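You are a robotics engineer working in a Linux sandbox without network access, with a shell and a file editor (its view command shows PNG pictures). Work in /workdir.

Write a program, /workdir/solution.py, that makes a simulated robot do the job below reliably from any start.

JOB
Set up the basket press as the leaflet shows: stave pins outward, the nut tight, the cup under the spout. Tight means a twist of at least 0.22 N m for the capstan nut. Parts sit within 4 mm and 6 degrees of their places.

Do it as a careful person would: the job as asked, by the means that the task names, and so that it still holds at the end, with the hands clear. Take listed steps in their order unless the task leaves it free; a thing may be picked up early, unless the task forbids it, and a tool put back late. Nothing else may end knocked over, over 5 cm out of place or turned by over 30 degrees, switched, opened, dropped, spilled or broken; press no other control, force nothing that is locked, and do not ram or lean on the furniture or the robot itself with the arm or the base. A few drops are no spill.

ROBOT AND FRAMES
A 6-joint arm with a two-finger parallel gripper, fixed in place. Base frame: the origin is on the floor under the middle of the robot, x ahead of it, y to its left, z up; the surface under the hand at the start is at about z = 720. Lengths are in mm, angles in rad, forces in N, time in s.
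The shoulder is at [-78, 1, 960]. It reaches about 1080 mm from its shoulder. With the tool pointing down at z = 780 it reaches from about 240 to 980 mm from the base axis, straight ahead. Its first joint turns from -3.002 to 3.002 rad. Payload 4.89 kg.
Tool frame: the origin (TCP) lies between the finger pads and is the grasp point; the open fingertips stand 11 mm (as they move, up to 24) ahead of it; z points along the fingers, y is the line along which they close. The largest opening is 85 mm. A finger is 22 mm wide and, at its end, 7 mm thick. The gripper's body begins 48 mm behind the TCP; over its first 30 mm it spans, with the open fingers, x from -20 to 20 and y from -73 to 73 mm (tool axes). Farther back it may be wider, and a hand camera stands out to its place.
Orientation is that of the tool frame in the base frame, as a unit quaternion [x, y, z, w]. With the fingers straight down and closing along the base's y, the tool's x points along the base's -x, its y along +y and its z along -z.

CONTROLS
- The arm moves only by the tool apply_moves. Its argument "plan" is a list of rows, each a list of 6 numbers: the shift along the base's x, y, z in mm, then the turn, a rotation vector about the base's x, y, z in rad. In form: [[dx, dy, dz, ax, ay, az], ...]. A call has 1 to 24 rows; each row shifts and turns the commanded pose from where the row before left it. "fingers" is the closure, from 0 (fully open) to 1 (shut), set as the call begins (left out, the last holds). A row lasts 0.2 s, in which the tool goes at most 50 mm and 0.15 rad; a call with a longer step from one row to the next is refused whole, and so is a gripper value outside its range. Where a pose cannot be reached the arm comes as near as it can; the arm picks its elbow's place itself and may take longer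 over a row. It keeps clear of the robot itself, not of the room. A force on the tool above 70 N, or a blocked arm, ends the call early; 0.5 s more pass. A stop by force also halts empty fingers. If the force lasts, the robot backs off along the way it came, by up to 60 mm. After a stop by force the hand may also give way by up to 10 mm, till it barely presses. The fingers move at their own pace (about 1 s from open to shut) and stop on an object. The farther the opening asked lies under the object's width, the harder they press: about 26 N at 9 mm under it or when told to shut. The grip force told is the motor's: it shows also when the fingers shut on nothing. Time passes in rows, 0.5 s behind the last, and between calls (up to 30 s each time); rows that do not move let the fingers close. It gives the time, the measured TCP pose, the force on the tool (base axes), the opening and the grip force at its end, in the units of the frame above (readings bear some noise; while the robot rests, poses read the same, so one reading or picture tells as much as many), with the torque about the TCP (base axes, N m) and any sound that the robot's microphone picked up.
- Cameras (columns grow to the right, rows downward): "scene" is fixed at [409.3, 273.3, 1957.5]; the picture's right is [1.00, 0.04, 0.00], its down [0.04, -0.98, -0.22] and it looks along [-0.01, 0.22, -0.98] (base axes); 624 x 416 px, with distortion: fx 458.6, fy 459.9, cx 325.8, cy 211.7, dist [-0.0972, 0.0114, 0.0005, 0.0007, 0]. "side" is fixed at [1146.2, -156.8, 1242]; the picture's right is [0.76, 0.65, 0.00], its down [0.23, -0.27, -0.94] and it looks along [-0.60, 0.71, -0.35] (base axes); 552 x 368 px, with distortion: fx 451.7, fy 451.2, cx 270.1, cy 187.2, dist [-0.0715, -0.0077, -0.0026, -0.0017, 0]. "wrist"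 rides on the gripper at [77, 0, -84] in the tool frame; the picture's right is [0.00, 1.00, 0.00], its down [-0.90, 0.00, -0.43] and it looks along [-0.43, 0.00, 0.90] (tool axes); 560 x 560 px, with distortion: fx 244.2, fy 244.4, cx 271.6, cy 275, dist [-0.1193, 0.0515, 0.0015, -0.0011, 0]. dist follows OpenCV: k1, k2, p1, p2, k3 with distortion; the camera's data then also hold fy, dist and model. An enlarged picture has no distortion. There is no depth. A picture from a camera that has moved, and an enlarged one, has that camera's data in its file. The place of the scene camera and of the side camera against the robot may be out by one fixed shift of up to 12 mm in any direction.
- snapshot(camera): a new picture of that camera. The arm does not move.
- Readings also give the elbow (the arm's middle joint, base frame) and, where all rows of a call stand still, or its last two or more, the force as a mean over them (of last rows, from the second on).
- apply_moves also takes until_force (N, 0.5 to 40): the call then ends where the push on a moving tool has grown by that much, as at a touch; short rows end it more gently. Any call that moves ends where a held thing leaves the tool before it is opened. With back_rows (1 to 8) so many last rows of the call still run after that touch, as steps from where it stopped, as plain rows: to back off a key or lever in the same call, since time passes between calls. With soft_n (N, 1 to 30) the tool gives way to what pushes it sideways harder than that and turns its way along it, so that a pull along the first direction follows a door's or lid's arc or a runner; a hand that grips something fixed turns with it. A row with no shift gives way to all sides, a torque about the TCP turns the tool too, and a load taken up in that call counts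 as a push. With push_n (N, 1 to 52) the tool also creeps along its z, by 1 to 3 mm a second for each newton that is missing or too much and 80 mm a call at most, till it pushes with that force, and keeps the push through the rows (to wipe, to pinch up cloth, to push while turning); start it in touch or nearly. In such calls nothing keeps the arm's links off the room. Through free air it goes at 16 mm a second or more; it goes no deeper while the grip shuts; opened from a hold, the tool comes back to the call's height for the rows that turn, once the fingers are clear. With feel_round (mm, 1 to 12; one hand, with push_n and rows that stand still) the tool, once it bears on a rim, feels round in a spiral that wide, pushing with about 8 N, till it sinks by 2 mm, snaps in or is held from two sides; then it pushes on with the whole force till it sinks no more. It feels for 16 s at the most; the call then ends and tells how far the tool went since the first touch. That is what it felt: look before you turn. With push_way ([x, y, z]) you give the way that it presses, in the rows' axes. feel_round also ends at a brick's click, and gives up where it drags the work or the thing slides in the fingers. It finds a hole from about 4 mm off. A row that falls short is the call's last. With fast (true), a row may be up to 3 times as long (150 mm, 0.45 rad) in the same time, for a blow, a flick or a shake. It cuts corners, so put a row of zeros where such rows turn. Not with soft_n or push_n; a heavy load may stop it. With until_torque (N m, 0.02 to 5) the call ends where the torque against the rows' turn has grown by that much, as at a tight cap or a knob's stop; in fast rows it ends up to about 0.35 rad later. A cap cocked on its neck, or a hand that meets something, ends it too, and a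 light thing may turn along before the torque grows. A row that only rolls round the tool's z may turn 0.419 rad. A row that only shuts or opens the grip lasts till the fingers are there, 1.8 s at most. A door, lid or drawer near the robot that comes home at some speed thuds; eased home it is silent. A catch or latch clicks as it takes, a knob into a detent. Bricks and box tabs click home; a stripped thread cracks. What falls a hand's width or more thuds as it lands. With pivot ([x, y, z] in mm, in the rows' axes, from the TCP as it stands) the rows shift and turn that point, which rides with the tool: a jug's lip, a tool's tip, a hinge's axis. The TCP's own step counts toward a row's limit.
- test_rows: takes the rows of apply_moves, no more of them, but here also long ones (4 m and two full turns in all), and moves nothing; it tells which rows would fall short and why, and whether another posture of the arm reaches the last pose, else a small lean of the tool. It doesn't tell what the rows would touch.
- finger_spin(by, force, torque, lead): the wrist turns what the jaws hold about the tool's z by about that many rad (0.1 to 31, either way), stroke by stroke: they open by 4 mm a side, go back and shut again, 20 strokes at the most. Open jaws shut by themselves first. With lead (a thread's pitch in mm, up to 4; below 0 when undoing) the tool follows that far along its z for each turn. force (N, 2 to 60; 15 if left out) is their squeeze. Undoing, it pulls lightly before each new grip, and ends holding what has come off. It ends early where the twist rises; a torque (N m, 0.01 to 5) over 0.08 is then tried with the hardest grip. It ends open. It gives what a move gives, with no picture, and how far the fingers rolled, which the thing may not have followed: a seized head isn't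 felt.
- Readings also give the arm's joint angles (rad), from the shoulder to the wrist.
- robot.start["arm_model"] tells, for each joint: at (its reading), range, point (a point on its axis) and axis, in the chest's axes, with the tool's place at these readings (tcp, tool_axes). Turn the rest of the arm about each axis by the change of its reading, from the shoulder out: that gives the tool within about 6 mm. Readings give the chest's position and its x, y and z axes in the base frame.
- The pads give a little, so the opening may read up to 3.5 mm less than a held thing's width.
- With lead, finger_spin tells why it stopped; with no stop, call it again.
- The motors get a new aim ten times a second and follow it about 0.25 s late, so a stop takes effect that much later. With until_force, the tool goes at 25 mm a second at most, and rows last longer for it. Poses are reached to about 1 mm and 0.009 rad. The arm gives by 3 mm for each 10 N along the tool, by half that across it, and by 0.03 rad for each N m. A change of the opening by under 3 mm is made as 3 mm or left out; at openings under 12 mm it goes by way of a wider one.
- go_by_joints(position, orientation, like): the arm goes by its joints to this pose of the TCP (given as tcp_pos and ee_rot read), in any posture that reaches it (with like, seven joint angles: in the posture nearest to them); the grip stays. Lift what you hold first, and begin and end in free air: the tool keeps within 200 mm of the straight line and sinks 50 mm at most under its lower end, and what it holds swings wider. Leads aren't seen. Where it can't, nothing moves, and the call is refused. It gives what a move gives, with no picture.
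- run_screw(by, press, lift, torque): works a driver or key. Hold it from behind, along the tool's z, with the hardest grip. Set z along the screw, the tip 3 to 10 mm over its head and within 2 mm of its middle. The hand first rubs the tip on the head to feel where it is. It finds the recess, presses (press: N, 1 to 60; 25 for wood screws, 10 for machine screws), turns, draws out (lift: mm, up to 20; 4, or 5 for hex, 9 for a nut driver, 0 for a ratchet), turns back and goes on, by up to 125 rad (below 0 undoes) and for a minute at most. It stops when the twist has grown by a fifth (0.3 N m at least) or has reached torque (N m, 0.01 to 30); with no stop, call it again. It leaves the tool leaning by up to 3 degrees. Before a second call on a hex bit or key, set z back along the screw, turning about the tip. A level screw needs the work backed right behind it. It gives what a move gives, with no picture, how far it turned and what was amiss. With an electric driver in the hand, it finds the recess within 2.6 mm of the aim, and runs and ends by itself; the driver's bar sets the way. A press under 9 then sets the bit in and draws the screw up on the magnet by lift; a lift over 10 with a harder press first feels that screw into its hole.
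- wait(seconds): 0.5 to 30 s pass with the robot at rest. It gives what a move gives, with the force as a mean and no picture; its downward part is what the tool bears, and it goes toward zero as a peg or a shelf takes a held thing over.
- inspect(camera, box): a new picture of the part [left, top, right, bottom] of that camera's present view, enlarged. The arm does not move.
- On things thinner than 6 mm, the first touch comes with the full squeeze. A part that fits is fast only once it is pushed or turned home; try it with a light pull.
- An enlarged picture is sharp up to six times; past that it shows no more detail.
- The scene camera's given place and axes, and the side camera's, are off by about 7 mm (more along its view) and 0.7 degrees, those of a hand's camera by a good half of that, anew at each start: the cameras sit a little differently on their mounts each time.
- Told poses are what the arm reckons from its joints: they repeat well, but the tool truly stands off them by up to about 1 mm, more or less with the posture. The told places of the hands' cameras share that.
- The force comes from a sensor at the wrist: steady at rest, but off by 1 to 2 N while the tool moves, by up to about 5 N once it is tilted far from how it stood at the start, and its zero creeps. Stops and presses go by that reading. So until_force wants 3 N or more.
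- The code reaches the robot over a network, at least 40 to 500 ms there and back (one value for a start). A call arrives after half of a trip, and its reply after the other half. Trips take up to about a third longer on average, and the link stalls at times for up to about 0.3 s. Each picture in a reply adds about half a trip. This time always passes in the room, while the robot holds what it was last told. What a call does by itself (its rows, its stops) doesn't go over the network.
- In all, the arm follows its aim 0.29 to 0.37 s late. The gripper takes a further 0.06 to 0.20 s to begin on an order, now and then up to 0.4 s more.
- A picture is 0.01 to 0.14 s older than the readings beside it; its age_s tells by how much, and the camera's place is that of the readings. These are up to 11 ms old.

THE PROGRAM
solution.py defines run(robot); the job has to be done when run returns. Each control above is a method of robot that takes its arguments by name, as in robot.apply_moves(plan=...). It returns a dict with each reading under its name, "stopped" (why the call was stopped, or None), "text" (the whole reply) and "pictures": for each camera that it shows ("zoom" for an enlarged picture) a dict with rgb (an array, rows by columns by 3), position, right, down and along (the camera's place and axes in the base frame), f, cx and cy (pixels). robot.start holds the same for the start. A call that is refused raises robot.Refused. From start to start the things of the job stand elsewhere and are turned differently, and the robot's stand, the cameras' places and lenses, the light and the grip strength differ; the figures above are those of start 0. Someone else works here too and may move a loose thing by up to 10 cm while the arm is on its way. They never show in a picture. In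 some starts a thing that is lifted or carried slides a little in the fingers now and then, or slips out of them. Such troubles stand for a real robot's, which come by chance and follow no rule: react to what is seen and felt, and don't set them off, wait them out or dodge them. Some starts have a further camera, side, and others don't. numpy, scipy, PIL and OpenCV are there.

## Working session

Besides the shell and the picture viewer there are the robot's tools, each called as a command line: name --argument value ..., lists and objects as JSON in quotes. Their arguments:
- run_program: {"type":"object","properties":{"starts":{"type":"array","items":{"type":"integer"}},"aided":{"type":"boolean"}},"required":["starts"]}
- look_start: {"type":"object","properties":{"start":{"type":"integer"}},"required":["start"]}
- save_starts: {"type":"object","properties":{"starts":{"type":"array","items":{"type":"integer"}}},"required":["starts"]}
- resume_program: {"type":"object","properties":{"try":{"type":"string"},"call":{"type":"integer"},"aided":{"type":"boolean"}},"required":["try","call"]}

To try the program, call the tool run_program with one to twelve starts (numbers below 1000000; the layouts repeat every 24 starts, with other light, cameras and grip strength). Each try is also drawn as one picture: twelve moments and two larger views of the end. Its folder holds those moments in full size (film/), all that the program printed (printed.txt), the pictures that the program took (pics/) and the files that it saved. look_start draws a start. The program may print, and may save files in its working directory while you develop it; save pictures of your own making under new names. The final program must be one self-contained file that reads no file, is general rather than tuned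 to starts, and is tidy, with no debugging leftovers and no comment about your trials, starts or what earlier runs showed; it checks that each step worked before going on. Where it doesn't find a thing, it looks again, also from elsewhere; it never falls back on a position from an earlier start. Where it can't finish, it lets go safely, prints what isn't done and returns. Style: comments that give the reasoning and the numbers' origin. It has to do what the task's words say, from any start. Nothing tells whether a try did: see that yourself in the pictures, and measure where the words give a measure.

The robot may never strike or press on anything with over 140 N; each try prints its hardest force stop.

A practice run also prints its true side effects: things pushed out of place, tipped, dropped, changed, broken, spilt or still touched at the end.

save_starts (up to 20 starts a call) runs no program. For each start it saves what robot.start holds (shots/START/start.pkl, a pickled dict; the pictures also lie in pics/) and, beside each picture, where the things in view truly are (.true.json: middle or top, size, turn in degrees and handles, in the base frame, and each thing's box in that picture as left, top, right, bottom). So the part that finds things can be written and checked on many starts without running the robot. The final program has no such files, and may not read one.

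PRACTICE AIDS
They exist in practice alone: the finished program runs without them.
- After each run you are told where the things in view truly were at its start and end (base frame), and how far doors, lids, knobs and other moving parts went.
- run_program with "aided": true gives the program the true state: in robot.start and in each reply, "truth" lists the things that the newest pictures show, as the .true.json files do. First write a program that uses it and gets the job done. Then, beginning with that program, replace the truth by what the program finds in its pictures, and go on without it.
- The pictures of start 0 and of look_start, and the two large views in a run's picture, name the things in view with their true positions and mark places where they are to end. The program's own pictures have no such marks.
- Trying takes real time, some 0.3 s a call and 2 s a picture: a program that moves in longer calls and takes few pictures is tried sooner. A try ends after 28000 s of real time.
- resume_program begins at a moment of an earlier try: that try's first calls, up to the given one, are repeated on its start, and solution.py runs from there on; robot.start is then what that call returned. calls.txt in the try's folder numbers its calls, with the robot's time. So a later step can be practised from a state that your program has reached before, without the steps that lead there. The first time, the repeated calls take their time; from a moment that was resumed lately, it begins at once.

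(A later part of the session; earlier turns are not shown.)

```bash
cd /workdir/dev; cat src/00_head.py src/10_geom.py src/20_models.py src/30_arm.py
```

```text
"""Set up the basket press as the leaflet shows.

Order of work: pulp bags, staves, hoop, half plates, blocks, pressure disc, capstan nut, cup.

Every part is a known rigid shape, so it is found by laying the edges of its model on the wrist
camera's pictures. The press doubles as the target that calibrates that camera. Each part is
looked at before it is taken, in the hand, and once it is in place; a step that failed is redone.

Lengths are in mm, angles in rad, forces in N. A pose is a 4 x 4 matrix. The press frame has its
origin on the table under the spindle, x towards the spout and z up.
"""
import functools
import itertools

import cv2
import numpy as np
from scipy import sparse
from scipy.sparse.csgraph import dijkstra
from scipy.spatial import ConvexHull, KDTree
from scipy.spatial.transform import Rotation

TABLE = 720.0  # height of the table top, from the task
X, Y, Z = np.eye(3)
UP = Z
DEG = np.pi / 180


class Trouble(Exception):
    """A step went wrong; it can be redone after another look."""


class GiveUp(Exception):
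    """The job can't be finished."""


# ---------------------------------------------------------------------------------- geometry

def turn(vector):
    return Rotation.from_rotvec(vector).as_matrix()


def turn_between(start, end):
    """Rotation vector, in the outer frame, that takes one pose's axes to another's."""
    return Rotation.from_matrix(end[:3, :3] @ start[:3, :3].T).as_rotvec()


def pose(place=(0, 0, 0), axes=np.eye(3)):
    result = np.zeros(np.broadcast_shapes(np.shape(place)[:-1], np.shape(axes)[:-2]) + (4, 4))
    result[..., :3, :3], result[..., :3, 3], result[..., 3, 3] = axes, place, 1
    return result


def level(x=0.0, y=0.0, z=0.0, yaw=0.0):
    return pose((x, y, z), turn(UP * yaw))


def shifted(frame, by):
    return pose(frame[..., :3, 3] + by, frame[..., :3, :3])


def inverse(frame):
    return pose(-frame[:3, :3].T @ frame[:3, 3], frame[:3, :3].T)


def carry(frame, points):
    """Points given in a frame, or in each of a list of frames, expressed outside it."""
    place = frame[:3, 3] if frame.ndim == 2 else frame[:, None, :3, 3]
    return np.asarray(points, float) @ frame[..., :3, :3].swapaxes(-1, -2) + place


def yaw_of(frame):
    return np.arctan2(frame[1, 0], frame[0, 0])


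def tilt_of(frame):
    """Angle between a part's z and straight up."""
    return np.arccos(np.clip(frame[..., 2, 2], -1, 1))


def lean_of(tcp):
    """Angle between the fingers and straight down."""
    return np.pi - tilt_of(tcp)


def wrap(angle, period=2 * np.pi):
    return (angle + period / 2) % period - period / 2


def length(vectors):
    return np.linalg.norm(vectors, axis=-1)


def unit(vectors):
    return vectors / (length(vectors)[..., None] + 1e-12)


def facing_down(way):
    """The least turn that points a way straight down."""
    return Rotation.align_vectors([-UP], [way])[0].as_matrix()


def thinned(points, spacing):
    """One of the points for each cube of that size."""
    return points[np.unique(np.floor(points / spacing), axis=0, return_index=True)[1]]


def lathe(profile, sides=32, frame=None, tube=False):
    """A solid turned about z from (radius, z) pairs; a tube's profile closes on itself."""
    angles = np.arange(sides) * 2 * np.pi / sides
    rings = np.array([np.c_[r * np.cos(angles), r * np.sin(angles), np.full(sides, z)] for r, z in profile])
    return (rings if frame is None else carry(frame, rings)), tube


def box(x0, x1, y0, y1, z0, z1, frame=None):
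    rings = np.array([[(x0, y0, z), (x1, y0, z), (x1, y1, z), (x0, y1, z)] for z in (z0, z1)], float)
    return (rings if frame is None else carry(frame, rings)), False


def half_round(profile, chord):
    """A turned solid, cut off flat at y = chord."""
    rings = []
    for r, z in profile:
        angles = np.linspace(np.arcsin(chord / r), np.pi - np.arcsin(chord / r), 13)
        rings.append(np.c_[r * np.cos(angles), r * np.sin(angles), np.full(13, z)])
    return np.array(rings), False


class Shape:
    """Surface made of solids (stacks of rings): triangles, points on its edges and on its faces."""

    def __init__(self, solids, spacing=3.0, middle=None):
        self.solids, triangles, edges = solids, [], []
        for rings, tube in solids:
            count, sides, _ = rings.shape
            corners = rings.reshape(-1, 3)
            faces = [[k * sides + i, k * sides + (i + 1) % sides,
                      (k + 1) % count * sides + (i + 1) % sides, (k + 1) % count * sides + i]
                     for k in range(count if tube else count - 1) for i in range(sides)]
            if not tube:
                faces += [list(range(sides))[::-1], list(range((count - 1) * sides, count * sides))]
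            normals = {}
            for face in faces:
                outline = corners[face]
                normal = unit(np.cross(outline, np.roll(outline, -1, 0)).sum(0))
                triangles += [outline[[0, i, i + 1]] for i in range(1, len(face) - 1)]
                for ends in zip(face, face[1:] + face[:1]):
                    normals.setdefault(tuple(sorted(ends)), []).append(normal)
            edges += [(corners[a], corners[b], *pair) for (a, b), pair in normals.items()]
        self.triangles = np.array(triangles)
        corners = self.triangles.reshape(-1, 3)
        self.middle = (corners.min(0) + corners.max(0)) / 2 if middle is None else np.array(middle, float)
        self.radius = length(corners - self.middle).max()
        self.hull = corners[ConvexHull(corners).vertices]
        self._sample_edges(np.array(edges), spacing)
        self._sample_faces()

    def fine(self):
        """The same shape with its edge points closer together, for close-ups."""
        return Shape(self.solids, 1.0, self.middle)

    def _sample_edges(self, edges, spacing):
        spans = edges[:, 1] - edges[:, 0]
        counts = np.maximum(1, np.round(length(spans) / spacing)).astype(int)
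        which = np.repeat(np.arange(len(edges)), counts)
        along = np.concatenate([(np.arange(n) + 0.5) / n for n in counts])
        self.edge = edges[which, 0] + spans[which] * along[:, None]
        self.tangent = unit(spans[which])
        self.beside = edges[which, 2:]  # normals of the two faces that meet there
        self.crease = (self.beside[:, 0] * self.beside[:, 1]).sum(1) < 0.8  # bent by over 37 degrees

    def _sample_faces(self):
        a, b, c = self.triangles.transpose(1, 0, 2)
        normals = np.cross(b - a, c - a)
        area = np.cumsum(length(normals) / 2)
        which = np.searchsorted(area, np.arange(8.0, area[-1], 16.0))  # a point for each 4 x 4 mm
        # Steps by the plastic number's inverse powers spread points evenly over a square.
        mix = np.outer(np.arange(len(which)), [0.7549, 0.5698]) % 1
        mix = np.where(mix.sum(1, keepdims=True) > 1, 1 - mix, mix)
        self.face = a[which] + mix[:, :1] * (b - a)[which] + mix[:, 1:] * (c - a)[which]
        self.normal = unit(normals[which])
        self.cloud = np.r_[self.face, self.edge[self.crease]]
        self.arms = np.sqrt(self.face.var(0).sum() - self.face.var(0))  # how far out its points lie from each axis


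def hidden(points, eye, triangles):
    """Which points a triangle hides from the eye (the Moeller-Trumbore test, all against all)."""
    if not len(triangles) or not len(points):
        return np.zeros(len(points), bool)
    rays = (points - eye).astype(np.float32)
    first, second = triangles[:, 1] - triangles[:, 0], triangles[:, 2] - triangles[:, 0]
    offset = eye - triangles[:, 0]
    facing = (np.cross(first, second) * offset).sum(1) > 0
    first, second, offset = (v[facing].astype(np.float32) for v in (first, second, offset))
    across = np.cross(offset, first)
    scale = rays @ np.cross(second, first).T
    u, v = rays @ np.cross(second, offset).T, rays @ across.T
    return ((u >= 0) & (v >= 0) & (u + v <= scale) & ((second * across).sum(1) < 0.999 * scale)).any(1)


# ------------------------------------------------------------------------------------ shapes
# All sizes were measured by fitting these models to enlarged pictures of the real things.
# Heights count from the table, or from a part's underside.

BOARD_TOP = 12.0
TRAY_FLOOR = 72.0  # the staves stand on it
STEEL_FLOOR = 90.0  # the bags lie on it; the pockets' walls end at the same height
SPINDLE_TOP = 235.0
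RING_X = 132.7  # middle of the brass ring that marks the cup's place
POCKETS = (18 + 36 * np.arange(10)) * DEG
POCKET_RADIUS = 67.1  # midway between the steel floor's edge (61.6) and a pocket's back (72.8)

ALONG_X = pose(axes=turn([0, np.pi / 2, 0]))
ALONG_Y = pose(axes=turn([-np.pi / 2, 0, 0]))

PRESS = Shape([
    box(-105, 179.5, -99.7, 99.7, 0, BOARD_TOP),
    lathe([(27.6, BOARD_TOP), (30.5, BOARD_TOP), (30.5, 13.1), (27.6, 13.1)], 32, level(RING_X), tube=True),
    lathe([(30, 60), (92.5, 69), (97.2, 88.6), (96.2, 88.6), (91.2, 72.4), (30, 72.4)], 48, tube=True),
    lathe([(61.5, 73), (61.5, 89.6), (60.7, 90.4)], 48),
    box(-53, 53, -5.3, 5.3, 89, 98),
    lathe([(6, 98), (6, SPINDLE_TOP - 5.2), (4.1, SPINDLE_TOP)], 16),
    box(92, 120.2, -15.5, 15.5, 69, 73),
    box(94, 120.2, 13.5, 15.5, 73, 84.3),
    box(94, 120.2, -15.5, -13.5, 73, 84.3),
    *[box(72.8, 76.4, -19.3, 19.3, 72.4, 90.3, level(yaw=a)) for a in POCKETS]], 5.0, (0, 0, STEEL_FLOOR))

STAVE = [(np.array([[(-16.8, -5, z), (16.8, -5, z), (16.8, y, z), (-16.8, y, z)]
                    for y, z in ((5, 0), (5, 92.7), (2, 98))], float), False),  # tapered at the top
         lathe([(3.5, 5), (3.5, 12)], 10, level(z=68.7) @ ALONG_Y)]
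HOOP = [lathe([(78.3, 0), (78.3, 17.5), (75.8, 17.5), (75.8, 0)], 48, tube=True),
        box(78.3, 101.5, -6.2, 6.2, 0, 18.2), box(-101.5, -78.3, -6.2, 6.2, 0, 18.2)]
NUT_ARM = [(4.9, 16), (4.9, 42), (7.9, 45), (7.9, 53), (5.4, 56)]

SHAPES = {
    # Bag and half plate have their origin on the spindle's axis, as they lie in the press.
    "bag": Shape([half_round([(54, 0), (57.5, 7), (57.5, 39), (56.5, 46.8)], 9.3)]),
    # The pin is on the stave's +y side.
    "stave": Shape(STAVE, middle=(0, 0, 49)),
    "hoop": Shape(HOOP, 4.0),
    "plate": Shape([half_round([(58.4, 0), (58.4, 12.1)], 8.3), box(-39.7, 39.7, 20.4, 35.9, 12.1, 28.1)]),
    "block": Shape([box(-44.9, 44.9, -12.9, 12.9, 0, 30.2)]),
    "disc": Shape([lathe([(30, 0), (30, 7), (15.5, 9), (15.5, 18.5), (14, 20), (6.9, 20), (6.9, 0)], tube=True)]),
    "nut": Shape([lathe([(16, 0), (16, 25), (14, 27), (6.3, 27), (6.3, 0)], tube=True),
                  *[lathe(NUT_ARM, 16, level(z=17, yaw=a) @ ALONG_X) for a in (0, np.pi)]], 2.5),
    "cup": Shape([lathe([(24, 0), (27.7, 41.8), (24.5, 41.8), (21, 4), (1, 4), (1, 0)], tube=True)]),
    # These two are only kept clear of. The leaflet leans back by 27 degrees.
    "rack": Shape([box(-98, 98, -30.7, 30.7, 0, 18.5)], 5.0),
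    "leaflet": Shape([box(-212, 212, 0, 1, 0, 300, pose(axes=turn([-27 * DEG, 0, 0])))], 8.0),
}
PIN, STAVE_BODY, LUGS = Shape(STAVE[1:], 1.5), Shape(STAVE[:1]), Shape(HOOP[1:], 2.0)
COUNTS = {"leaflet": 1, "rack": 2, "hoop": 1, "plate": 2, "bag": 2, "block": 2, "disc": 1, "cup": 1, "nut": 1, "stave": 10}

ROUND = [turn(UP * a)[:, 0] for a in np.arange(0, 180, 15) * DEG]
# The ways, in a part's frame, that point down when it rests on the table other than upright.
RESTS = {"bag": [-Y], "stave": [-Y, X, -X, (0, 1, -0.102)], "hoop": [], "plate": [-Y, Z], "block": [Y, -Y],
         "disc": [Z], "nut": [Y, -Y, Z], "cup": [Z, *(side * way - 0.088 * Z for way in ROUND[::2] for side in (-1, 1))]}

# Colours as log(R / B) and log(R B / G G), less the table's own, which cancels the camera's cast:
# the middle of each kind's range in these two measures, then half the range's width.
# The hoop has no colour of its own: it mirrors what is round it.
TINTS = {"stave": (1.12, -0.07, 0.30, 0.15), "bag": (0.53, -0.06, 0.14, 0.08), "plate": (0.73, -0.06, 0.20, 0.09),
         "block": (0.69, 0.14, 0.28, 0.08), "rack": (0.79, 0.14, 0.25, 0.08),
         "disc": (0.24, 0.08, 0.14, 0.10), "cup": (0.36, 0.0, 0.15, 0.08), "nut": (1.15, -0.32, 0.55, 0.22),
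         "leaflet": (0.36, 0.03, 0.15, 0.10), "pin": (1.1, -0.5, 0.7, 0.3), "table": (0.0, 0.0, 0.10, 0.08)}

# The bench that the press is screwed to, in the press frame: least and greatest x, then y.
# Walls rise behind it and at its -x end, and the corner at the other end is kept for a jug.
BENCH = (-700.0, 700.0, -235.0, 480.0)
JUG_CORNER = (510.0, 330.0, 260.0)  # x and y beyond which, and z under which, the hand doesn't go


# -------------------------------------------------------------------------------------- hand

CAMERA = pose((77, 0, -84), np.array([[0, 1, 0], [-0.9028, 0, -0.4299], [-0.4299, 0, 0.9028]]).T)
FULL_GAP = 85.0


def tip_reach(gap):
    """How far the fingertips stand ahead of the TCP: they swing on links 57 mm long."""
    return 10.5 + 57.15 * (np.sqrt(1 - (gap / 114.3 - 0.086) ** 2) - 0.752)


class Hand:
    """The gripper at one opening, as convex pieces in the tool frame (measured from side views)."""

    def __init__(self, gap):
        half, tip = gap / 2, tip_reach(gap)
        elbow = np.array([63.5 + 8 * gap / FULL_GAP, -62 - 32 * gap / FULL_GAP])
        outlines = [  # half width in x, and outline in (y, z), of one finger's pieces
            (11, [(half, tip), (half + 7, tip), (half + 7, tip - 38), (half, tip - 38)]),
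            (8.5, [(half + 7, tip - 6), (half + 13.5, tip - 6), (half + 13.5, tip - 38), (half + 7, tip - 38)]),
            (14, [(half + 8, tip - 37), (half + 29, tip - 41), (half + 33, tip - 47), elbow, elbow - (4, 11), (30, -92)]),
            (19.5, [(half, tip - 39), (half + 14, tip - 39), (22, -85), (5, -80)])]
        pieces = [np.array([(x, side * y, z) for y, z in outline for x in (-width, width)])
                  for side in (-1, 1) for width, outline in outlines]
        pieces += [solid[0].reshape(-1, 3) for solid in (
            (np.array([[(x, s * y, z) for x in (-20, 20) for s in (-1, 1)] for y, z in ((22, -48), (42, -75), (42, -92))]),),
            lathe([(41, -92), (41, -180)], 8), lathe([(50, -180), (50, -290)], 8),
            box(-55, -30, -18, 18, -119, -79),  # connector
            box(-15, 15, -15, 15, -29, -2, CAMERA), box(35, 72, -6, 6, -128, -103))]  # camera and its bracket
        self.corners = np.concatenate(pieces)
        self.hull = self.corners[ConvexHull(self.corners).vertices]
        self.planes, triangles = [], []
        for piece in pieces:
            hull = ConvexHull(piece)
            self.planes.append(np.unique(hull.equations.round(4), axis=0))
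            for face, plane in zip(piece[hull.simplices], hull.equations):
                outward = np.cross(face[1] - face[0], face[2] - face[0]) @ plane[:3] > 0
                triangles.append(face if outward else face[::-1])
        self.triangles = np.array(triangles)

    def skin(self):
        """Points about 10 mm apart on the hand's surface."""
        mix = np.array([(a, b, 12 - a - b) for a in range(13) for b in range(13 - a)]) / 12
        return np.r_[self.corners, thinned((mix @ self.triangles).reshape(-1, 3), 12.0)]

    def distance(self, points):
        """Least distance of points (tool frame) from the hand, never too great; below 0 inside it."""
        if not len(points):
            return np.inf
        return min((points @ planes[:, :3].T + planes[:, 3]).max(1).min() for planes in self.planes)


@functools.lru_cache(maxsize=None)
def hand_at(gap):
    return Hand(gap)


# --------------------------------------------------------------------------------------- arm
# Link lengths and joint ranges are those of robot.start["arm_model"], less a margin.
# The functions of a pose also take a list of poses.

SHOULDER = np.array([60.0, 0.0, 960.0])  # where the first axis meets the second
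UPPER_ARM, FOREARM, SIDE_OFFSET, WRIST_LINK, TOOL_LENGTH = 425.0, 392.0, 134.0, 100.0, 242.0
LINK_RADIUS = 46.0  # of the forearm's end and of the wrist's housings, from the scene picture
ROLL_LIMIT = 2.97
DOWN = np.diag([-1.0, 1.0, -1.0])  # tool axes with the fingers straight down
STILL = [0.0] * 6


def tool_axes(yaw, tilt=0.0):
    """Fingers down, the camera looking towards yaw; tilt swings the fingertips that way too."""
    return turn(np.multiply.outer(yaw, UP)) @ turn([0, -tilt, 0]) @ DOWN


def wrist_of(tcp):
    """The wrist's middle, from the shoulder; the elbow's axis; the way of the wrist's middle link."""
    wrist = tcp[..., :3, 3] - TOOL_LENGTH * tcp[..., :3, 2] - SHOULDER
    base = np.arctan2(wrist[..., 1], wrist[..., 0]) - np.arcsin(np.minimum(1, SIDE_OFFSET / length(wrist[..., :2])))
    side = np.stack([-np.sin(base), np.cos(base), 0 * base], -1)
    return wrist, side, unit(np.cross(tcp[..., :3, 2], side))


def joints(tcp):
    """First joint, elbow bend and tool roll at a pose. The bend is 0 beyond reach."""
    wrist, side, link = wrist_of(tcp)
    span = length(wrist - SIDE_OFFSET * side - WRIST_LINK * link)
    bend = np.arccos(np.clip((span ** 2 - UPPER_ARM ** 2 - FOREARM ** 2) / (2 * UPPER_ARM * FOREARM), -1, 1))
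    # A nearly straight elbow moves badly, and so does a wrist close to the first axis.
    sound = (bend > 0.22) & (bend < 2.80) & (length(wrist[..., :2]) > SIDE_OFFSET + 90)
    roll = np.arctan2((link * tcp[..., :3, 1]).sum(-1), -(link * tcp[..., :3, 0]).sum(-1))
    return np.arctan2(-side[..., 0], side[..., 1]), bend * sound, roll


def links(tcp):
    """Points along the middles of the wrist's housings and of the forearm."""
    wrist, side, link = wrist_of(tcp)
    knee = wrist - WRIST_LINK * link
    end = knee - SIDE_OFFSET * side
    span = length(end)[..., None]
    cosine = np.clip((UPPER_ARM ** 2 + span ** 2 - FOREARM ** 2) / (2 * UPPER_ARM * span), -1, 1)
    elbow = UPPER_ARM / span * (cosine * end + np.sqrt(1 - cosine ** 2) * np.cross(end, side))
    return SHOULDER + np.stack([*(knee + along * link for along in (-25, 10, 50)),
                                *(end + along * side for along in (-25, 5, 35, 65, 100)),
                                *(end + share * (elbow - end) for share in np.arange(0.1, 0.75, 0.1))], -2)


def reachable(tcp):
    base, bend, roll = joints(tcp)
    return (bend > 0) & (np.abs(roll) < ROLL_LIMIT) & (np.abs(base) < 2.8)


def bearing(point):
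    return np.arctan2(point[..., 1] - SHOULDER[1], point[..., 0] - SHOULDER[0])


def within_reach(tcp):
    """The pose itself, or the nearest one in or out along its bearing that the arm reaches."""
    outward = turn(UP * bearing(tcp[:3, 3]))[:, 0]
    sign = -1 if length(tcp[:2, 3] - SHOULDER[:2]) > 550 else 1
    candidates = shifted(tcp, np.outer(sign * np.arange(0, 500, 5), outward))
    return candidates[np.argmax(joints(candidates)[1] > 0)]


def attitude(tcp, place):
    """The tool's lean (a rotation vector) and spin, both taken against the bearing of a place near
    it. Blending these four numbers swings the tool round the base without winding up the wrist."""
    axes = turn(-UP * bearing(place)) @ tcp[:3, :3]
    lean = unit(np.cross(-UP, axes[:, 2])) * lean_of(tcp)
    base, _, roll = joints(tcp)
    near = wrap(base - bearing(place)) - roll
    return np.r_[lean, near + wrap(yaw_of(turn(-lean) @ axes @ DOWN) - near)]


def axes_at(places, attitudes):
    return turn(np.outer(bearing(places), UP)) @ turn(attitudes[:, :3]) @ tool_axes(attitudes[:, 3])


def line(start, end, step=45.0, swing=0.14):
    """Poses along the straight way, each within a row's limits (50 mm, 0.15 rad) of the last."""
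    shift, rotation = end[:3, 3] - start[:3, 3], turn_between(start, end)
    count = max(1, int(np.ceil(max(length(shift) / step, length(rotation) / swing))))
    shares = np.arange(1, count + 1)[:, None] / count
    return list(pose(start[:3, 3] + shift * shares, turn(rotation * shares) @ start[:3, :3]))


def paced(poses, step=45.0, swing=0.135):
    """Of poses that lie close together, as few as keep each row within a step and a swing."""
    kept = [poses[0]]
    for now, following in zip(poses[1:], poses[2:]):
        if length(following[:3, 3] - kept[-1][:3, 3]) > step or length(turn_between(kept[-1], following)) > swing:
            kept += line(kept[-1], now, step, swing)
    return kept[1:] + line(kept[-1], poses[-1], step, swing)


def arc(start, end, height):
    """Poses up to a height, round the base, and down to the end."""
    first, last = (np.r_[bearing(p[:3, 3]), length(p[:2, 3] - SHOULDER[:2]), max(p[2, 3], height), attitude(p, p[:3, 3])]
                   for p in (start, end))
    way = np.linspace(first, last, 120)
    places = np.c_[SHOULDER[:2] + way[:, 1:2] * np.c_[np.cos(way[:, 0]), np.sin(way[:, 0])], way[:, 2]]
    way = [within_reach(p) for p in pose(places, axes_at(places, way[:, 3:]))]
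    return line(start, way[0]) + paced(way) + line(way[-1], end)


class Arm:
    """Sends paths to the robot and keeps its latest readings."""

    def __init__(self, robot):
        self.robot = robot
        self.note(robot.start)

    def note(self, reply):
        self.reply = reply
        self.tcp = pose(reply["tcp_pos"], Rotation.from_quat(reply["ee_rot"]).as_matrix())
        self.gap = reply["finger_gap"]
        self.force = np.array(reply.get("mean force", reply["force"]), float)
        self.torque = np.array(reply["torque"], float)
        return reply

    def rows(self, plan, gap=None, **options):
        """One call of apply_moves; returns why the arm stopped early, or None."""
        if gap is not None:
            options["fingers"] = float(np.clip(1 - gap / FULL_GAP, 0, 1))
        return self.note(self.robot.apply_moves(plan=np.asarray(plan, float).tolist(), **options))["stopped"]

    def grasp(self, gap):
        self.rows([STILL] * 3, gap)

    def follow(self, poses, gap=None, **options):
        """Go through the poses; returns why the arm stopped early, or None."""
        poses = list(poses)
        while poses:
            poses = line(self.tcp, poses[0], 49.5, 0.149) + poses[1:]
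            batch, poses = poses[:24], poses[24:]
            plan = [np.r_[b[:3, 3] - a[:3, 3], turn_between(a, b)] for a, b in zip([self.tcp] + batch, batch)]
            stopped, gap = self.rows(plan, gap, **options), None
            if stopped:
                return stopped
        return None

    def move(self, goal, step=45.0, gap=None, **options):
        return self.follow(line(self.tcp, goal, step), gap, **options)
```

```bash
cd /workdir/dev; cat src/50_plan.py
```

```text
# ---------------------------------------------------------------------------------- planning

class Thing:
    def __init__(self, kind, frame):
        self.kind, self.shape, self.frame = kind, SHAPES[kind], frame
        self.slot = None  # its place in the press, once it is there

    @property
    def middle(self):
        return carry(self.frame, self.shape.middle)

    @property
    def standing(self):
        """Whether it stands on the table the right way up."""
        return tilt_of(self.frame) < 3 * DEG and abs(self.frame[2, 3] - TABLE) < 2


class Bench:
    """What is known of the press and of the things round it."""

    def __init__(self, press, things=()):
        self.press, self.things = press, list(things)

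    def solids(self, *left_out):
        return [(PRESS, self.press)] + [(t.shape, t.frame) for t in self.things if t not in left_out]

    def loose(self, kind=None):
        return [t for t in self.things if t.slot is None and t.kind in ([kind] if kind else ORDER)]

    def missing(self, kind):
        return COUNTS[kind] - sum(t.kind == kind for t in self.things)

    def open_slots(self, kind):
        taken = [t.slot for t in self.things if t.kind == kind and t.slot is not None]
        return [slot for alike in slots(kind) if not any(np.allclose(a, b) for a in alike for b in taken) for slot in alike]

    def sits_in(self, thing, slot, shift=2.8, angle=4 * DEG):
        """The task allows 4 mm and 6 degrees; the rest is left for the error of measuring."""
        goal = self.press @ slot
        off, turned = thing.middle - carry(goal, thing.shape.middle), turn_between(goal, thing.frame)
        if thing.kind == "nut":  # it counts as placed anywhere on the thread
            off[2] = max(0, off[2] - ENTRIES["nut"][3])
        return length(off) < shift and length(turned[:2 if thing.kind in ("disc", "nut", "cup") else 3]) < angle

    def astray(self, thing):
        """Whether a loose thing lies on the press's tray, or on what is in it."""
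        points = carry(inverse(self.press) @ thing.frame, thing.shape.cloud)
        return ((length(points[:, :2]) < 100) & (points[:, 2] > TRAY_FLOOR - 2)).any()

    def vacant(self, point):
        return all(length(point - t.middle) > 20 for t in self.things)

    def room(self, tcp, gap, solids):
        """Clearance of hand and arm from the table, the walls and the solids; 12 mm counts as plenty."""
        hand, arm = hand_at(round(gap)), links(tcp)
        x, y, z = carry(inverse(self.press) @ tcp, hand.corners).T
        jug = np.max([JUG_CORNER[0] - x, JUG_CORNER[1] - y, z - JUG_CORNER[2]], 0).min()
        # The table's height is sure, so the hand needs less there; the walls and the links are not.
        reach = LINK_RADIUS + 10
        links_x, links_y, links_z = carry(inverse(self.press), arm).T
        least = min(12.0, 3 * z.min(), x.min() - BENCH[0] - 20, BENCH[3] - y.max() - 20, jug,
                    min(links_x.min() - BENCH[0], BENCH[3] - links_y.max(), links_z.min()) - reach)
        to_tool, near = inverse(tcp), [np.zeros((0, 3))]
        for shape, frame in solids:
            middle = carry(frame, shape.middle)
            if length(arm - middle).min() < shape.radius + reach + 12:
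                least = min(least, length(carry(frame, shape.cloud[::7]) - arm[:, None]).min() - reach)
            if length(carry(to_tool, middle) - (0, 0, -60)) < shape.radius + 240:
                points = shape.cloud[shape.cloud @ frame[2, :3] + frame[2, 3] > TABLE + z.min() - 12]
                points = carry(to_tool @ frame, points)
                near.append(points[((points > hand.corners.min(0) - 12) & (points < hand.corners.max(0) + 12)).all(1)])
        return min(least, hand.distance(np.concatenate(near)))


ORDER = ("bag", "stave", "hoop", "plate", "block", "disc", "nut", "cup")

# Where the pads may meet a part, 10 mm up from their ends: the point between them, the line they
# close along, the width there, a cost, and whether the part can go into the press held so.
HOLDS = {
    "bag": [*[((x, 9.3 + width / 2, 32), Y, width, abs(x) / 10, abs(x) < 25) for x, width in
              ((0, 48), (-16, 48), (16, 48), (-20, 47.6), (20, 47.6), (-30, 45), (30, 45), (-37, 42), (37, 42))],
            ((0, 33, 15), Y, 47.6, 1, False), *[((0, y, 23.4), Z, 46.8, 1, False) for y in (25, 33, 44)]],
    "stave": [((0, 0, 85), Y, 10, 0, True), *[((0, 0, z), X, 34, abs(z - 60) / 20, False) for z in (82, 65, 49, 30, 14)],
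              *[((0, 0, z), Y, 10, abs(z - 60) / 20, False) for z in (45, 28, 12)]],
    "hoop": [*[((x, 0, 12), Y, 12.4, 0, True) for x in (-91, 91)],
             *[(side * 77 * way + 12 * Z, way, 2.5, 2, False) for way in ROUND[2:-1] for side in (-1, 1)]],
    "plate": [*[((x, 28.15, 24), Y, 15.5, abs(x) / 10, True) for x in (0, -8, 8, -14, 14, -20, 20)],
              ((0, 33.3, 8), Y, 50, 2, False), *[((x, 28, 14), Z, 28, 2, False) for x in (0, -28, 28)]],
    "block": [*[((x, 0, 18), Y, 25.8, abs(x) / 10, True) for x in (0, -10, 10, -16, 16, -22, 22, -28, 28)],
              *[((x, 0, 15), Z, 30.2, 1 + abs(x) / 20, False) for x in (0, -25, 25)], ((0, 0, 12), Y, 25.8, 0, False)],
    "disc": [*[((0, 0, 20), way, 31, 0, True) for way in ROUND], *[((0, 0, 3.5), way, 60, 1, False) for way in ROUND]],
    "nut": [((0, 0, 21), Y, 32, 0, True), ((0, 0, 10), Y, 32, 1, False), *[((0, y, 13.5), Z, 27, 1, False) for y in (-8, 0, 8)],
            *[((x, 0, 17), np.roll(way, 1), 9.8, 4, False) for x in (-30, 30) for way in ROUND[::2]]],
    "cup": [*[((0, 0, 30), way, 54.5, 0, True) for way in ROUND], *[((0, 0, 14), way, 52, 1, False) for way in ROUND]],
}


class Grip:
    """One way to hold a part: the TCP in the part's frame, with the pads closed on it."""

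    def __init__(self, shape, local, width, cost, fits, margin):
        self.shape, self.local, self.width, self.cost, self.fits = shape, local, width, cost, fits
        self.wide = width + 2 * margin  # opening on the way to the part
        self.slack = width + 5  # opening that lets it go

    def sound(self):
        """Whether each pad has 50 square mm of the part before it, and nothing else of the hand meets it."""
        to_tool = inverse(self.local)
        (x, y, z), facing = carry(to_tool, self.shape.face).T, self.shape.normal @ to_tool[1, :3]
        padded = (np.abs(x) < 11) & (np.abs(z + 19 - tip_reach(self.width)) < 19) & (np.abs(np.abs(y) - self.width / 2) < 3)
        return (min((padded & (side * facing > 0.8)).sum() for side in (-1, 1)) >= 3
                and hand_at(round(self.slack)).distance(carry(to_tool, self.shape.cloud)) > 0.9)


@functools.lru_cache(maxsize=None)
def grips(kind):
    found = []
    for point, closing, width, cost, fits in HOLDS[kind]:
        start = -Z if abs(closing[2]) < 0.5 else X
        for side, angle, shallow in itertools.product((-1, 1), np.arange(-180, 180, 7.5) * DEG, range(0, 7 if fits else 14, 3)):
            along = turn(closing * angle) @ start
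            axes = np.c_[np.cross(side * closing, along), side * closing, along]
            local = pose(point - along * (tip_reach(width) - 10 + shallow), axes)
            found += [Grip(SHAPES[kind], local, width, cost + shallow / 3 + more, fits, margin) for margin, more in ((8, 0), (4, 1.5))]
    return found


def slots(kind):
    """The places of a kind in the press frame, as the leaflet shows them. Each is a list of the
    poses that look the same."""
    halves, any_way = (0, np.pi), np.arange(0, 360, 15) * DEG
    return {
        "bag": [[level(0, 0, STEEL_FLOOR, a)] for a in halves],
        "stave": [[level(yaw=a - np.pi / 2) @ level(0, POCKET_RADIUS, TRAY_FLOOR)] for a in POCKETS],
        "hoop": [[level(0, 0, 144.2, a) for a in halves]],  # on the pins
        "plate": [[level(0, 0, 140, a)] for a in halves],
        "block": [[level(x, 0, 168, a + np.pi / 2) for a in halves] for x in (-22, 22)],
        "disc": [[level(0, 0, 198, a) for a in any_way]],
        "nut": [[level(0, 0, 217, a) for a in any_way]],
        "cup": [[level(RING_X, 0, BOARD_TOP, a) for a in any_way]],
    }[kind]


# For each kind: the gate by which it enters, as a distance outward from its seat and a height over
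# it; the height of the opening that it has to find; the height under which it has found it; and
# the shifts (along its own x and y) that are tried in turn if it lands on the rim.
RING = [(0, 0)] + [(r * np.cos(a), r * np.sin(a)) for r in (1.6, 3.2) for a in np.arange(0, 360, 60) * DEG]
POCKET = [(0, 0), (1.5, 0), (-1.5, 0), (0, 0.9), (0, -0.9), (3, 0), (-3, 0),  # a pocket takes 1.2 and 0.9 mm either way
          (1.6, 0.9), (-1.6, 0.9), (1.6, -0.9), (-1.6, -0.9), (4.6, 0), (-4.6, 0)]
ENTRIES = {
    "bag": (14, 26, 8, 3.5, [(0, 0), (0, 2)]),
    "stave": (46, 26, 18.5, 10, POCKET),
    "hoop": (0, 50, 26, 3.5, RING),
    "plate": (12, 50, 4, 3.5, RING[:7]),
    "block": (12, 42, 4, 3.5, RING[:1]),
    "disc": (0, 58, 37, 3.5, RING),
    "nut": (0, 39, 18, 13, RING),  # it sinks 8 mm on to the spindle before its thread meets the spindle's
    "cup": (60, 8, 1, 3.5, RING[:1]),
}

MOST_LEAN, MOST_CANT = 68 * DEG, 0.89  # of the fingers from straight down; sine of the closing line's slope
LIFT = 110.0  # the hand looks at a part from this far over its grip, which clears the standing staves


def strain(tcp):
    """How awkward a grip pose is for the arm and the camera; infinite if it is out of reach."""
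    cost = (lean_of(tcp) / (25 * DEG)) ** 2 + 3 * np.maximum(0, tcp[..., 2, 0])  # from below, the camera sees little
    sound = (lean_of(tcp) < MOST_LEAN) & (np.abs(tcp[..., 2, 1]) < MOST_CANT)
    for rise in (0, LIFT):
        _, bend, roll = joints(shifted(tcp, rise * UP))
        sound &= (bend > 0) & (np.abs(roll) < ROLL_LIMIT - 0.12)
        cost += 5 * np.maximum(0, 0.5 - bend) + 5 * np.maximum(0, bend - 2.6)
    return np.where(sound, cost, np.inf)


def way_in(tcp):
    """The steepest way to a grip pose on which the open pads pass either side of the part."""
    return unit(UP - tcp[2, 1] * tcp[:3, 1])


def crowding(bench, tcp, gap, solids):
    """A cost for the want of room at a grip pose and on the way to it."""
    room = 12.0
    for back in (0, 20, 50):
        room = min(room, bench.room(shifted(tcp, back * way_in(tcp)), gap, solids))
        if room < 1.5:
            return np.inf
    return (12 / room - 1) * 0.8


def cheapest(costs, extra, patience=200):
    """The index with the least costs[index] + extra(*index), or None. extra is slow and never below 0,
    so the search ends when so many further tries have brought nothing better."""
    best, least, left = None, np.inf, 25 * patience
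    for flat in np.argsort(costs, axis=None):
        if costs.flat[flat] >= least or not left:
            break
        index, left = np.unravel_index(flat, costs.shape), left - 1
        cost = costs[index] + extra(*index)
        if cost < least:
            best, least, left = index, cost, patience
    return best


def grip_costs(frames, options):
    """For each pose of a part and each grip: the cost, infinite beyond reach or where the hand meets the table."""
    tcps = np.asarray(frames)[:, None] @ np.array([grip.local for grip in options])
    widths, lowest = np.array([round(grip.width) for grip in options]), np.zeros(tcps.shape[:2])
    for width in set(widths):
        lowest[:, widths == width] = (tcps[:, widths == width, 2, :3] @ hand_at(width).hull.T).min(-1)
    clear = lowest + tcps[..., 2, 3] > TABLE + 0.9
    costs = np.full(clear.shape, np.inf)
    costs[clear] = strain(tcps[clear])
    return costs + [grip.cost for grip in options]


def taking(bench, things, options):
    """A function that tells the crowding where things[i] is taken by options[j]."""
    @functools.lru_cache(maxsize=None)
    def at_pick(i, j):
        thing, grip = things[i], options[j]
        return crowding(bench, thing.frame @ grip.local, grip.wide, bench.solids(thing)) if grip.sound else np.inf
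    return at_pick


def gate_of(bench, kind, goal):
    """The pose from which a part enters its place."""
    outward, height = ENTRIES[kind][:2]
    away = unit((carry(goal, SHAPES[kind].middle) - bench.press[:3, 3]) * (1, 1, 0))
    return shifted(goal, outward * away + height * UP)


def plan_transfer(bench, things, goals):
    """The best (thing, grip, goal) that takes one of the things to one of the goals, or None."""
    kind = things[0].kind
    options = [grip for grip in grips(kind) if grip.fits]
    picks, places = grip_costs([t.frame for t in things], options), grip_costs(goals, options)
    gates = np.array([shifted(gate_of(bench, kind, goal), 40 * UP) for goal in goals])
    for j, grip in enumerate(options):
        if np.isfinite(places[:, j]).any():
            places[~reachable(gates @ grip.local), j] = np.inf
    at_pick, known = taking(bench, things, options), {}

    def at_place(k, j):
        tcp = goals[k] @ options[j].local
        key = np.int32(np.round(tcp * 100)).tobytes()  # a round part gives the same pose in many ways
        if key not in known:
            known[key] = crowding(bench, tcp, options[j].slack, bench.solids(*things))
        return known[key]

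    @functools.lru_cache(maxsize=None)
    def best_goal(j):
        best = cheapest(places[:, j], lambda k: at_place(k, j), 3)
        return (best[0], places[best[0], j] - places[:, j].min() + at_place(best[0], j)) if best else (None, np.inf)

    best = cheapest(picks + places.min(0), lambda i, j: at_pick(i, j) + (at_pick(i, j) < np.inf and best_goal(j)[1]))
    return best and (things[best[0]], options[best[1]], goals[best_goal(best[1])[0]])


def free_spots(bench, thing, count=8):
    """Places on the table, in easy reach and near the thing, that lie well away from everything else."""
    grid = np.array([(x, y, 0) for x in np.arange(BENCH[0] + 150, BENCH[1] - 200, 15.0)
                     for y in np.arange(BENCH[2] + 30, BENCH[3] - 150, 15.0)])
    free = grid[:, 1] - BENCH[2]
    points = carry(bench.press, grid)
    for shape, frame in bench.solids(thing):
        free = np.minimum(free, KDTree(carry(frame, shape.cloud[::3])[:, :2]).query(points[:, :2])[0])
    free -= length((thing.shape.hull - thing.shape.middle)[:, :2]).max()
    distance = length(points[:, :2] - SHOULDER[:2])
    merit = np.minimum(free, 90) - 0.5 * np.maximum(np.abs(distance - 620) - 120, 0) - 0.1 * length(points - thing.middle)
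    merit[free < 12] = -np.inf
    spots = []
    while len(spots) < count and merit.max() > -np.inf:
        spots.append(points[merit.argmax()])
        merit[length(points - spots[-1]) < 60] = -np.inf
    return spots


@functools.lru_cache(maxsize=None)
def landings(kind):
    """Ways in a part's frame that may point down as it is let go on the table, the height of its
    middle of weight then, and a cost: for its fall, and for the work left if it doesn't end upright."""
    shape, rests = SHAPES[kind], np.array([-Z, *RESTS[kind]])
    arms = shape.hull - shape.face.mean(0)
    steps = np.arange(800)  # a golden spiral spreads these over the sphere, 7 degrees apart
    ways = np.r_[unit(rests), Rotation.from_euler("yz", np.c_[np.arccos(1 - (steps + 0.5) / 400), 2.39996 * steps]).apply(Z)]
    ends = ways
    for _ in range(400):  # it rolls over its lowest corner till its middle of weight can sink no more
        corner = arms[(ends @ arms.T).argmax(1)]
        ends = unit(ends - 0.008 * unit(corner - ends * (corner * ends).sum(1, keepdims=True)))
    tilts = np.arccos(-ends[:, 2])
    sure = (np.abs(tilts - tilts[:, None]) * (ways @ ways.T > np.cos(11 * DEG))).max(1) < 0.5
    falls = (ways @ arms.T).max(1) - (ends @ arms.T).max(1)
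    costs = np.where(tilts < 0.1, 0, 15 + 20 * tilts) + np.where(falls < 0.1, 0, 4 + falls / 4)
    keep = sure | (np.arange(len(ways)) < len(rests))
    return ways[keep], (shape.hull @ ways[keep].T).max(0), costs[keep]


def releases(kind, grip):
    """For each of the landings: the cost of letting the part go so from a grip, and how far over
    the table that has to be for the hand to stay clear of it."""
    ways, depths, costs = landings(kind)
    down = ways @ grip.local[:3, :3]
    rises = np.maximum(0, (down @ hand_at(round(grip.slack)).hull.T).max(1) + ways @ grip.local[:3, 3] + 1.5 - depths)
    leans = np.arccos(np.clip(down[:, 2], -1, 1))
    sound = (leans < MOST_LEAN - 2 * DEG) & (np.abs(down[:, 1]) < MOST_CANT) & (rises < (0.01 if kind == "stave" else 20))
    return np.where(sound, costs + (leans / (25 * DEG)) ** 2 + 3 * np.maximum(0, -down[:, 0]) + 2 * np.sqrt(rises), np.inf), rises


def on_spots(shape, axes, spots):
    """Poses of a shape that is turned so, then in any way about the vertical, and touches the table on a spot."""
    axes = turn(np.outer(np.arange(0, 360, 20) * DEG, UP)) @ axes
    under = (axes @ shape.middle) * (1, 1, 0) + np.outer((shape.hull @ axes[:, 2].T).min(0), UP)
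    return pose(np.array(spots)[:, None] - under, axes).reshape(-1, 4, 4)


def plan_aside(bench, thing, goals=None, held=None):
    """A (grip, pose) that puts a thing on a free spot: upright if it can be, else as nearly so as it can,
    and turned so that it can go on to one of the goals. held is the grip by which it is in the hand already."""
    kind, spots, others = thing.kind, free_spots(bench, thing), bench.solids(thing)
    if not spots:
        return None
    usable = [(0, held)]
    if not held:
        options = grips(kind)
        costs, at_pick = grip_costs([thing.frame], options)[0], taking(bench, [thing], options)
        totals = np.array([cost + (cost < np.inf and releases(kind, grip)[0].min()) for cost, grip in zip(costs, options)])
        roomy = ((costs[j] + at_pick(0, j), options[j]) for j in np.argsort(totals)[:np.isfinite(totals).sum()])
        usable = itertools.islice((entry for entry in roomy if entry[0] < np.inf), 30)
    choices = []
    for cost, grip in usable:
        later, rises = releases(kind, grip)
        for k in np.argsort(later)[:3]:
            frames = shifted(on_spots(thing.shape, facing_down(landings(kind)[0][k]), spots), rises[k] * UP)
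            choices.append((grip, frames, cost + later[k] + grip_costs(frames, [grip])[:, 0] / 2 + np.arange(len(frames)) / 40))
    onward = {}

    def extra(i, k):
        grip, moved = choices[i][0], Thing(kind, choices[i][1][k])
        cost, key = crowding(bench, moved.frame @ grip.local, grip.slack, others), np.int32(np.round(moved.frame * 20)).tobytes()
        if cost < np.inf and goals is not None and moved.standing and key not in onward:
            trial = Bench(bench.press, [t for t in bench.things if t is not thing])
            onward[key] = 0 if len(onward) < 25 and plan_transfer(trial, [moved], goals) else 15
        return cost + onward.get(key, 0)

    best = choices and cheapest(np.array([choice[2] for choice in choices]), extra)
    return best and (choices[best[0]][0], choices[best[0]][1][best[1]])


def plan_drag(bench, thing):
    """A tool pose whose shut fingertips rest on a thing, and a shift that draws it farther into the clear; or None."""
    points, others = carry(thing.frame, thing.shape.cloud), bench.solids(thing)
    near = KDTree(np.concatenate([carry(frame, shape.cloud) for shape, frame in others]))
    shifts = turn(np.outer(np.arange(0, 360, 15) * DEG, UP))[:, None, :, 0] * np.arange(4, 70, 4.0)[:, None]
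    moved = points[::3] + shifts[:, :, None]
    apart = np.minimum(near.query(moved, distance_upper_bound=25)[0], 25)
    blocked = np.maximum.accumulate((apart < 2.5).sum(2), 1) > (near.query(points[::3])[0] < 2.5).sum() + 2
    blocked |= carry(inverse(bench.press), thing.middle + shifts)[..., 1] < BENCH[2] + 40
    merits = np.where(blocked, -np.inf, apart.mean(2) + apart.min(2) - length(shifts) / 40)
    shift = shifts[np.unravel_index(merits.argmax(), merits.shape)]
    top = points[np.argmax(points[:, 2] - 0.5 * length((points - thing.middle)[:, :2]))]
    axes = np.concatenate([tool_axes(np.arange(0, 360, 15) * DEG, tilt * DEG) for tilt in (0, 15, 30)])
    tcps = pose(top + 2 * UP - axes[:, :, 2] * tip_reach(0), axes)
    best = cheapest(strain(tcps) + strain(shifted(tcps, shift)),
                    lambda k: crowding(bench, tcps[k], 0, others) + crowding(bench, shifted(tcps[k], shift), 0, others))
    return best and merits.max() > -np.inf and (tcps[best[0]], shift)


class Terrain:
    """The height of the bench and of what is on it, widened by margins, for planning how a part
    is carried. A part is carried low, over bare table where it can be, so that a fall does no harm."""

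    CELL = 2.5
    CORNER = np.array([BENCH[0] - 50, BENCH[2] - 600])
    HEADROOM = 20.0  # twice the farthest that a part slides in the fingers

    def __init__(self, bench, load):
        self.press = bench.press
        x, y = np.meshgrid(np.arange(self.CORNER[0], BENCH[1] + 100, self.CELL),
                           np.arange(self.CORNER[1], BENCH[3] + 50, self.CELL), indexing="ij")
        room = np.float32(JUG_CORNER[2] * ((x > JUG_CORNER[0]) & (y > JUG_CORNER[1])))
        sure = self._heights(room, bench.solids(load, *bench.loose(), *[t for t in bench.things if t.kind not in ORDER]))
        loose = self._heights(room, [(t.shape, t.frame) for t in bench.things if t is not load and t.slot is None])
        self.near = np.maximum(self._widened(sure, 7), self._widened(loose, 16))
        self.far = self._widened(self.near, LINK_RADIUS)
        for heights, margin in ((self.near, 15), (self.far, LINK_RADIUS + 5)):
            heights[(x < BENCH[0] + margin) | (y > BENCH[3] - margin)] = 999  # the walls

    def _cells(self, points):
        cells = np.int32((carry(inverse(self.press), points)[..., :2] - self.CORNER) / self.CELL)
        return cells[..., 0], cells[..., 1]

    def _heights(self, room, solids):
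        heights = room.copy()
        for shape, frame in solids:
            points = carry(frame, shape.cloud)
            i, j = self._cells(points)
            np.maximum.at(heights, (i.clip(0, len(room) - 1), j.clip(0, room.shape[1] - 1)), points[:, 2] - TABLE)
        return heights

    def _widened(self, heights, by):
        return cv2.dilate(heights, cv2.getStructuringElement(cv2.MORPH_ELLIPSE, (2 * round(by / self.CELL) + 1,) * 2))

    def _under(self, heights, points):
        i, j = self._cells(points)
        return TABLE + heights[i.clip(0, len(heights) - 1), j.clip(0, heights.shape[1] - 1)]

    def lifted(self, tcps, part, hand):
        """The poses, each as low as the part's points, the hand's and the arm's links can go."""
        rises = []
        for chunk in np.array_split(tcps, len(tcps) // 200 + 1):
            needs = [self._under(heights, points) + margin - points[..., 2] for heights, points, margin in (
                (self.near, carry(chunk, part), self.HEADROOM), (self.near, carry(chunk, hand), 10),
                (self.far, links(chunk), LINK_RADIUS + 10))]
            rises.append(np.concatenate(needs, 1).max(1))
        return shifted(tcps, np.outer(np.concatenate(rises), UP))

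    def route(self, start, end, part, hand):
        """Poses of the tool from over one pose to over another, or None if the arm reaches no way.
        part and hand are points in the tool frame."""
        middle = (part.min(0) + part.max(0)) / 2
        ends = carry(np.array([start, end]), [middle])[:, 0]
        first, last = attitude(start, ends[0]), attitude(end, ends[1])

        def poses_at(places, shares):
            axes = axes_at(places, first + np.outer(shares, last - first))
            return self.lifted(pose(places - axes @ middle, axes), part, hand)

        def share_at(places):
            gone, left = (np.maximum(length((places - e)[:, :2]) - 15, 1e-6) for e in ends)
            return gone / (gone + left)

        step = 15.0
        grid = np.stack(np.meshgrid(np.arange(BENCH[0] + 40, BENCH[1] - 40, step),
                                    np.arange(BENCH[2] + 10, BENCH[3] - 40, step), [0.0], indexing="ij"), -1)[:, :, 0]
        places = carry(self.press, grid.reshape(-1, 3))
        tcps = poses_at(places, share_at(places))
        fall = carry(tcps, part[::8])[..., 2].min(1) - TABLE
        # The harm of a fall grows with its height, and near the table's edge or the press.
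        harm = (1 + fall / 40 + 30 * np.maximum(0, 1 - (grid[..., 1].ravel() - BENCH[2]) / (110 + fall))
                + 2 * (length(grid.reshape(-1, 3)) < 150))
        harm += 1e3 * ~reachable(tcps) + 60 * np.maximum(0, 0.6 - joints(shifted(tcps, 25 * UP))[1])
        a, b = KDTree(places).query_pairs(2.3 * step, output_type="ndarray").T
        costs = length(np.c_[places[a] - places[b], fall[a] - fall[b]]) * (harm[a] + harm[b])
        source, target = (length((places - e)[:, :2]).argmin() for e in ends)
        before = dijkstra(sparse.csr_matrix((costs, (a, b)), (len(places),) * 2), False, target, True)[1]
        nodes = [source]
        while nodes[-1] != target:
            nodes.append(before[nodes[-1]])
        way = np.r_[ends[:1], places[nodes[1:-1]], ends[1:]]
        along = np.r_[0, np.cumsum(length(np.diff(way[:, :2], axis=0)) + 1e-6)]
        marks = np.linspace(0, 1, int(along[-1] / 3 + length(last - first) / 0.03) + 2)
        way = np.c_[np.interp(marks * along[-1], along, way[:, 0]), np.interp(marks * along[-1], along, way[:, 1]), 0 * marks + TABLE]
        tcps = poses_at(way, share_at(way) if length((ends[1] - ends[0])[:2]) > 60 else marks)
        # Hold each height for 12 mm either way, as the arm cuts corners, and climb no steeper than 2 in 1.
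        heights = np.maximum(carry(tcps, [middle])[:, 0, 2], np.where(marks == 0, ends[0, 2], 0) + np.where(marks == 1, ends[1, 2], 0))
        apart = np.abs(marks - marks[:, None]) * along[-1]
        rises = (heights - 2 * np.maximum(apart - 12, 0)).max(1) - carry(tcps, [middle])[:, 0, 2]
        tcps = shifted(tcps, np.outer(rises, UP))
        return list(tcps) if reachable(tcps).all() else None
```

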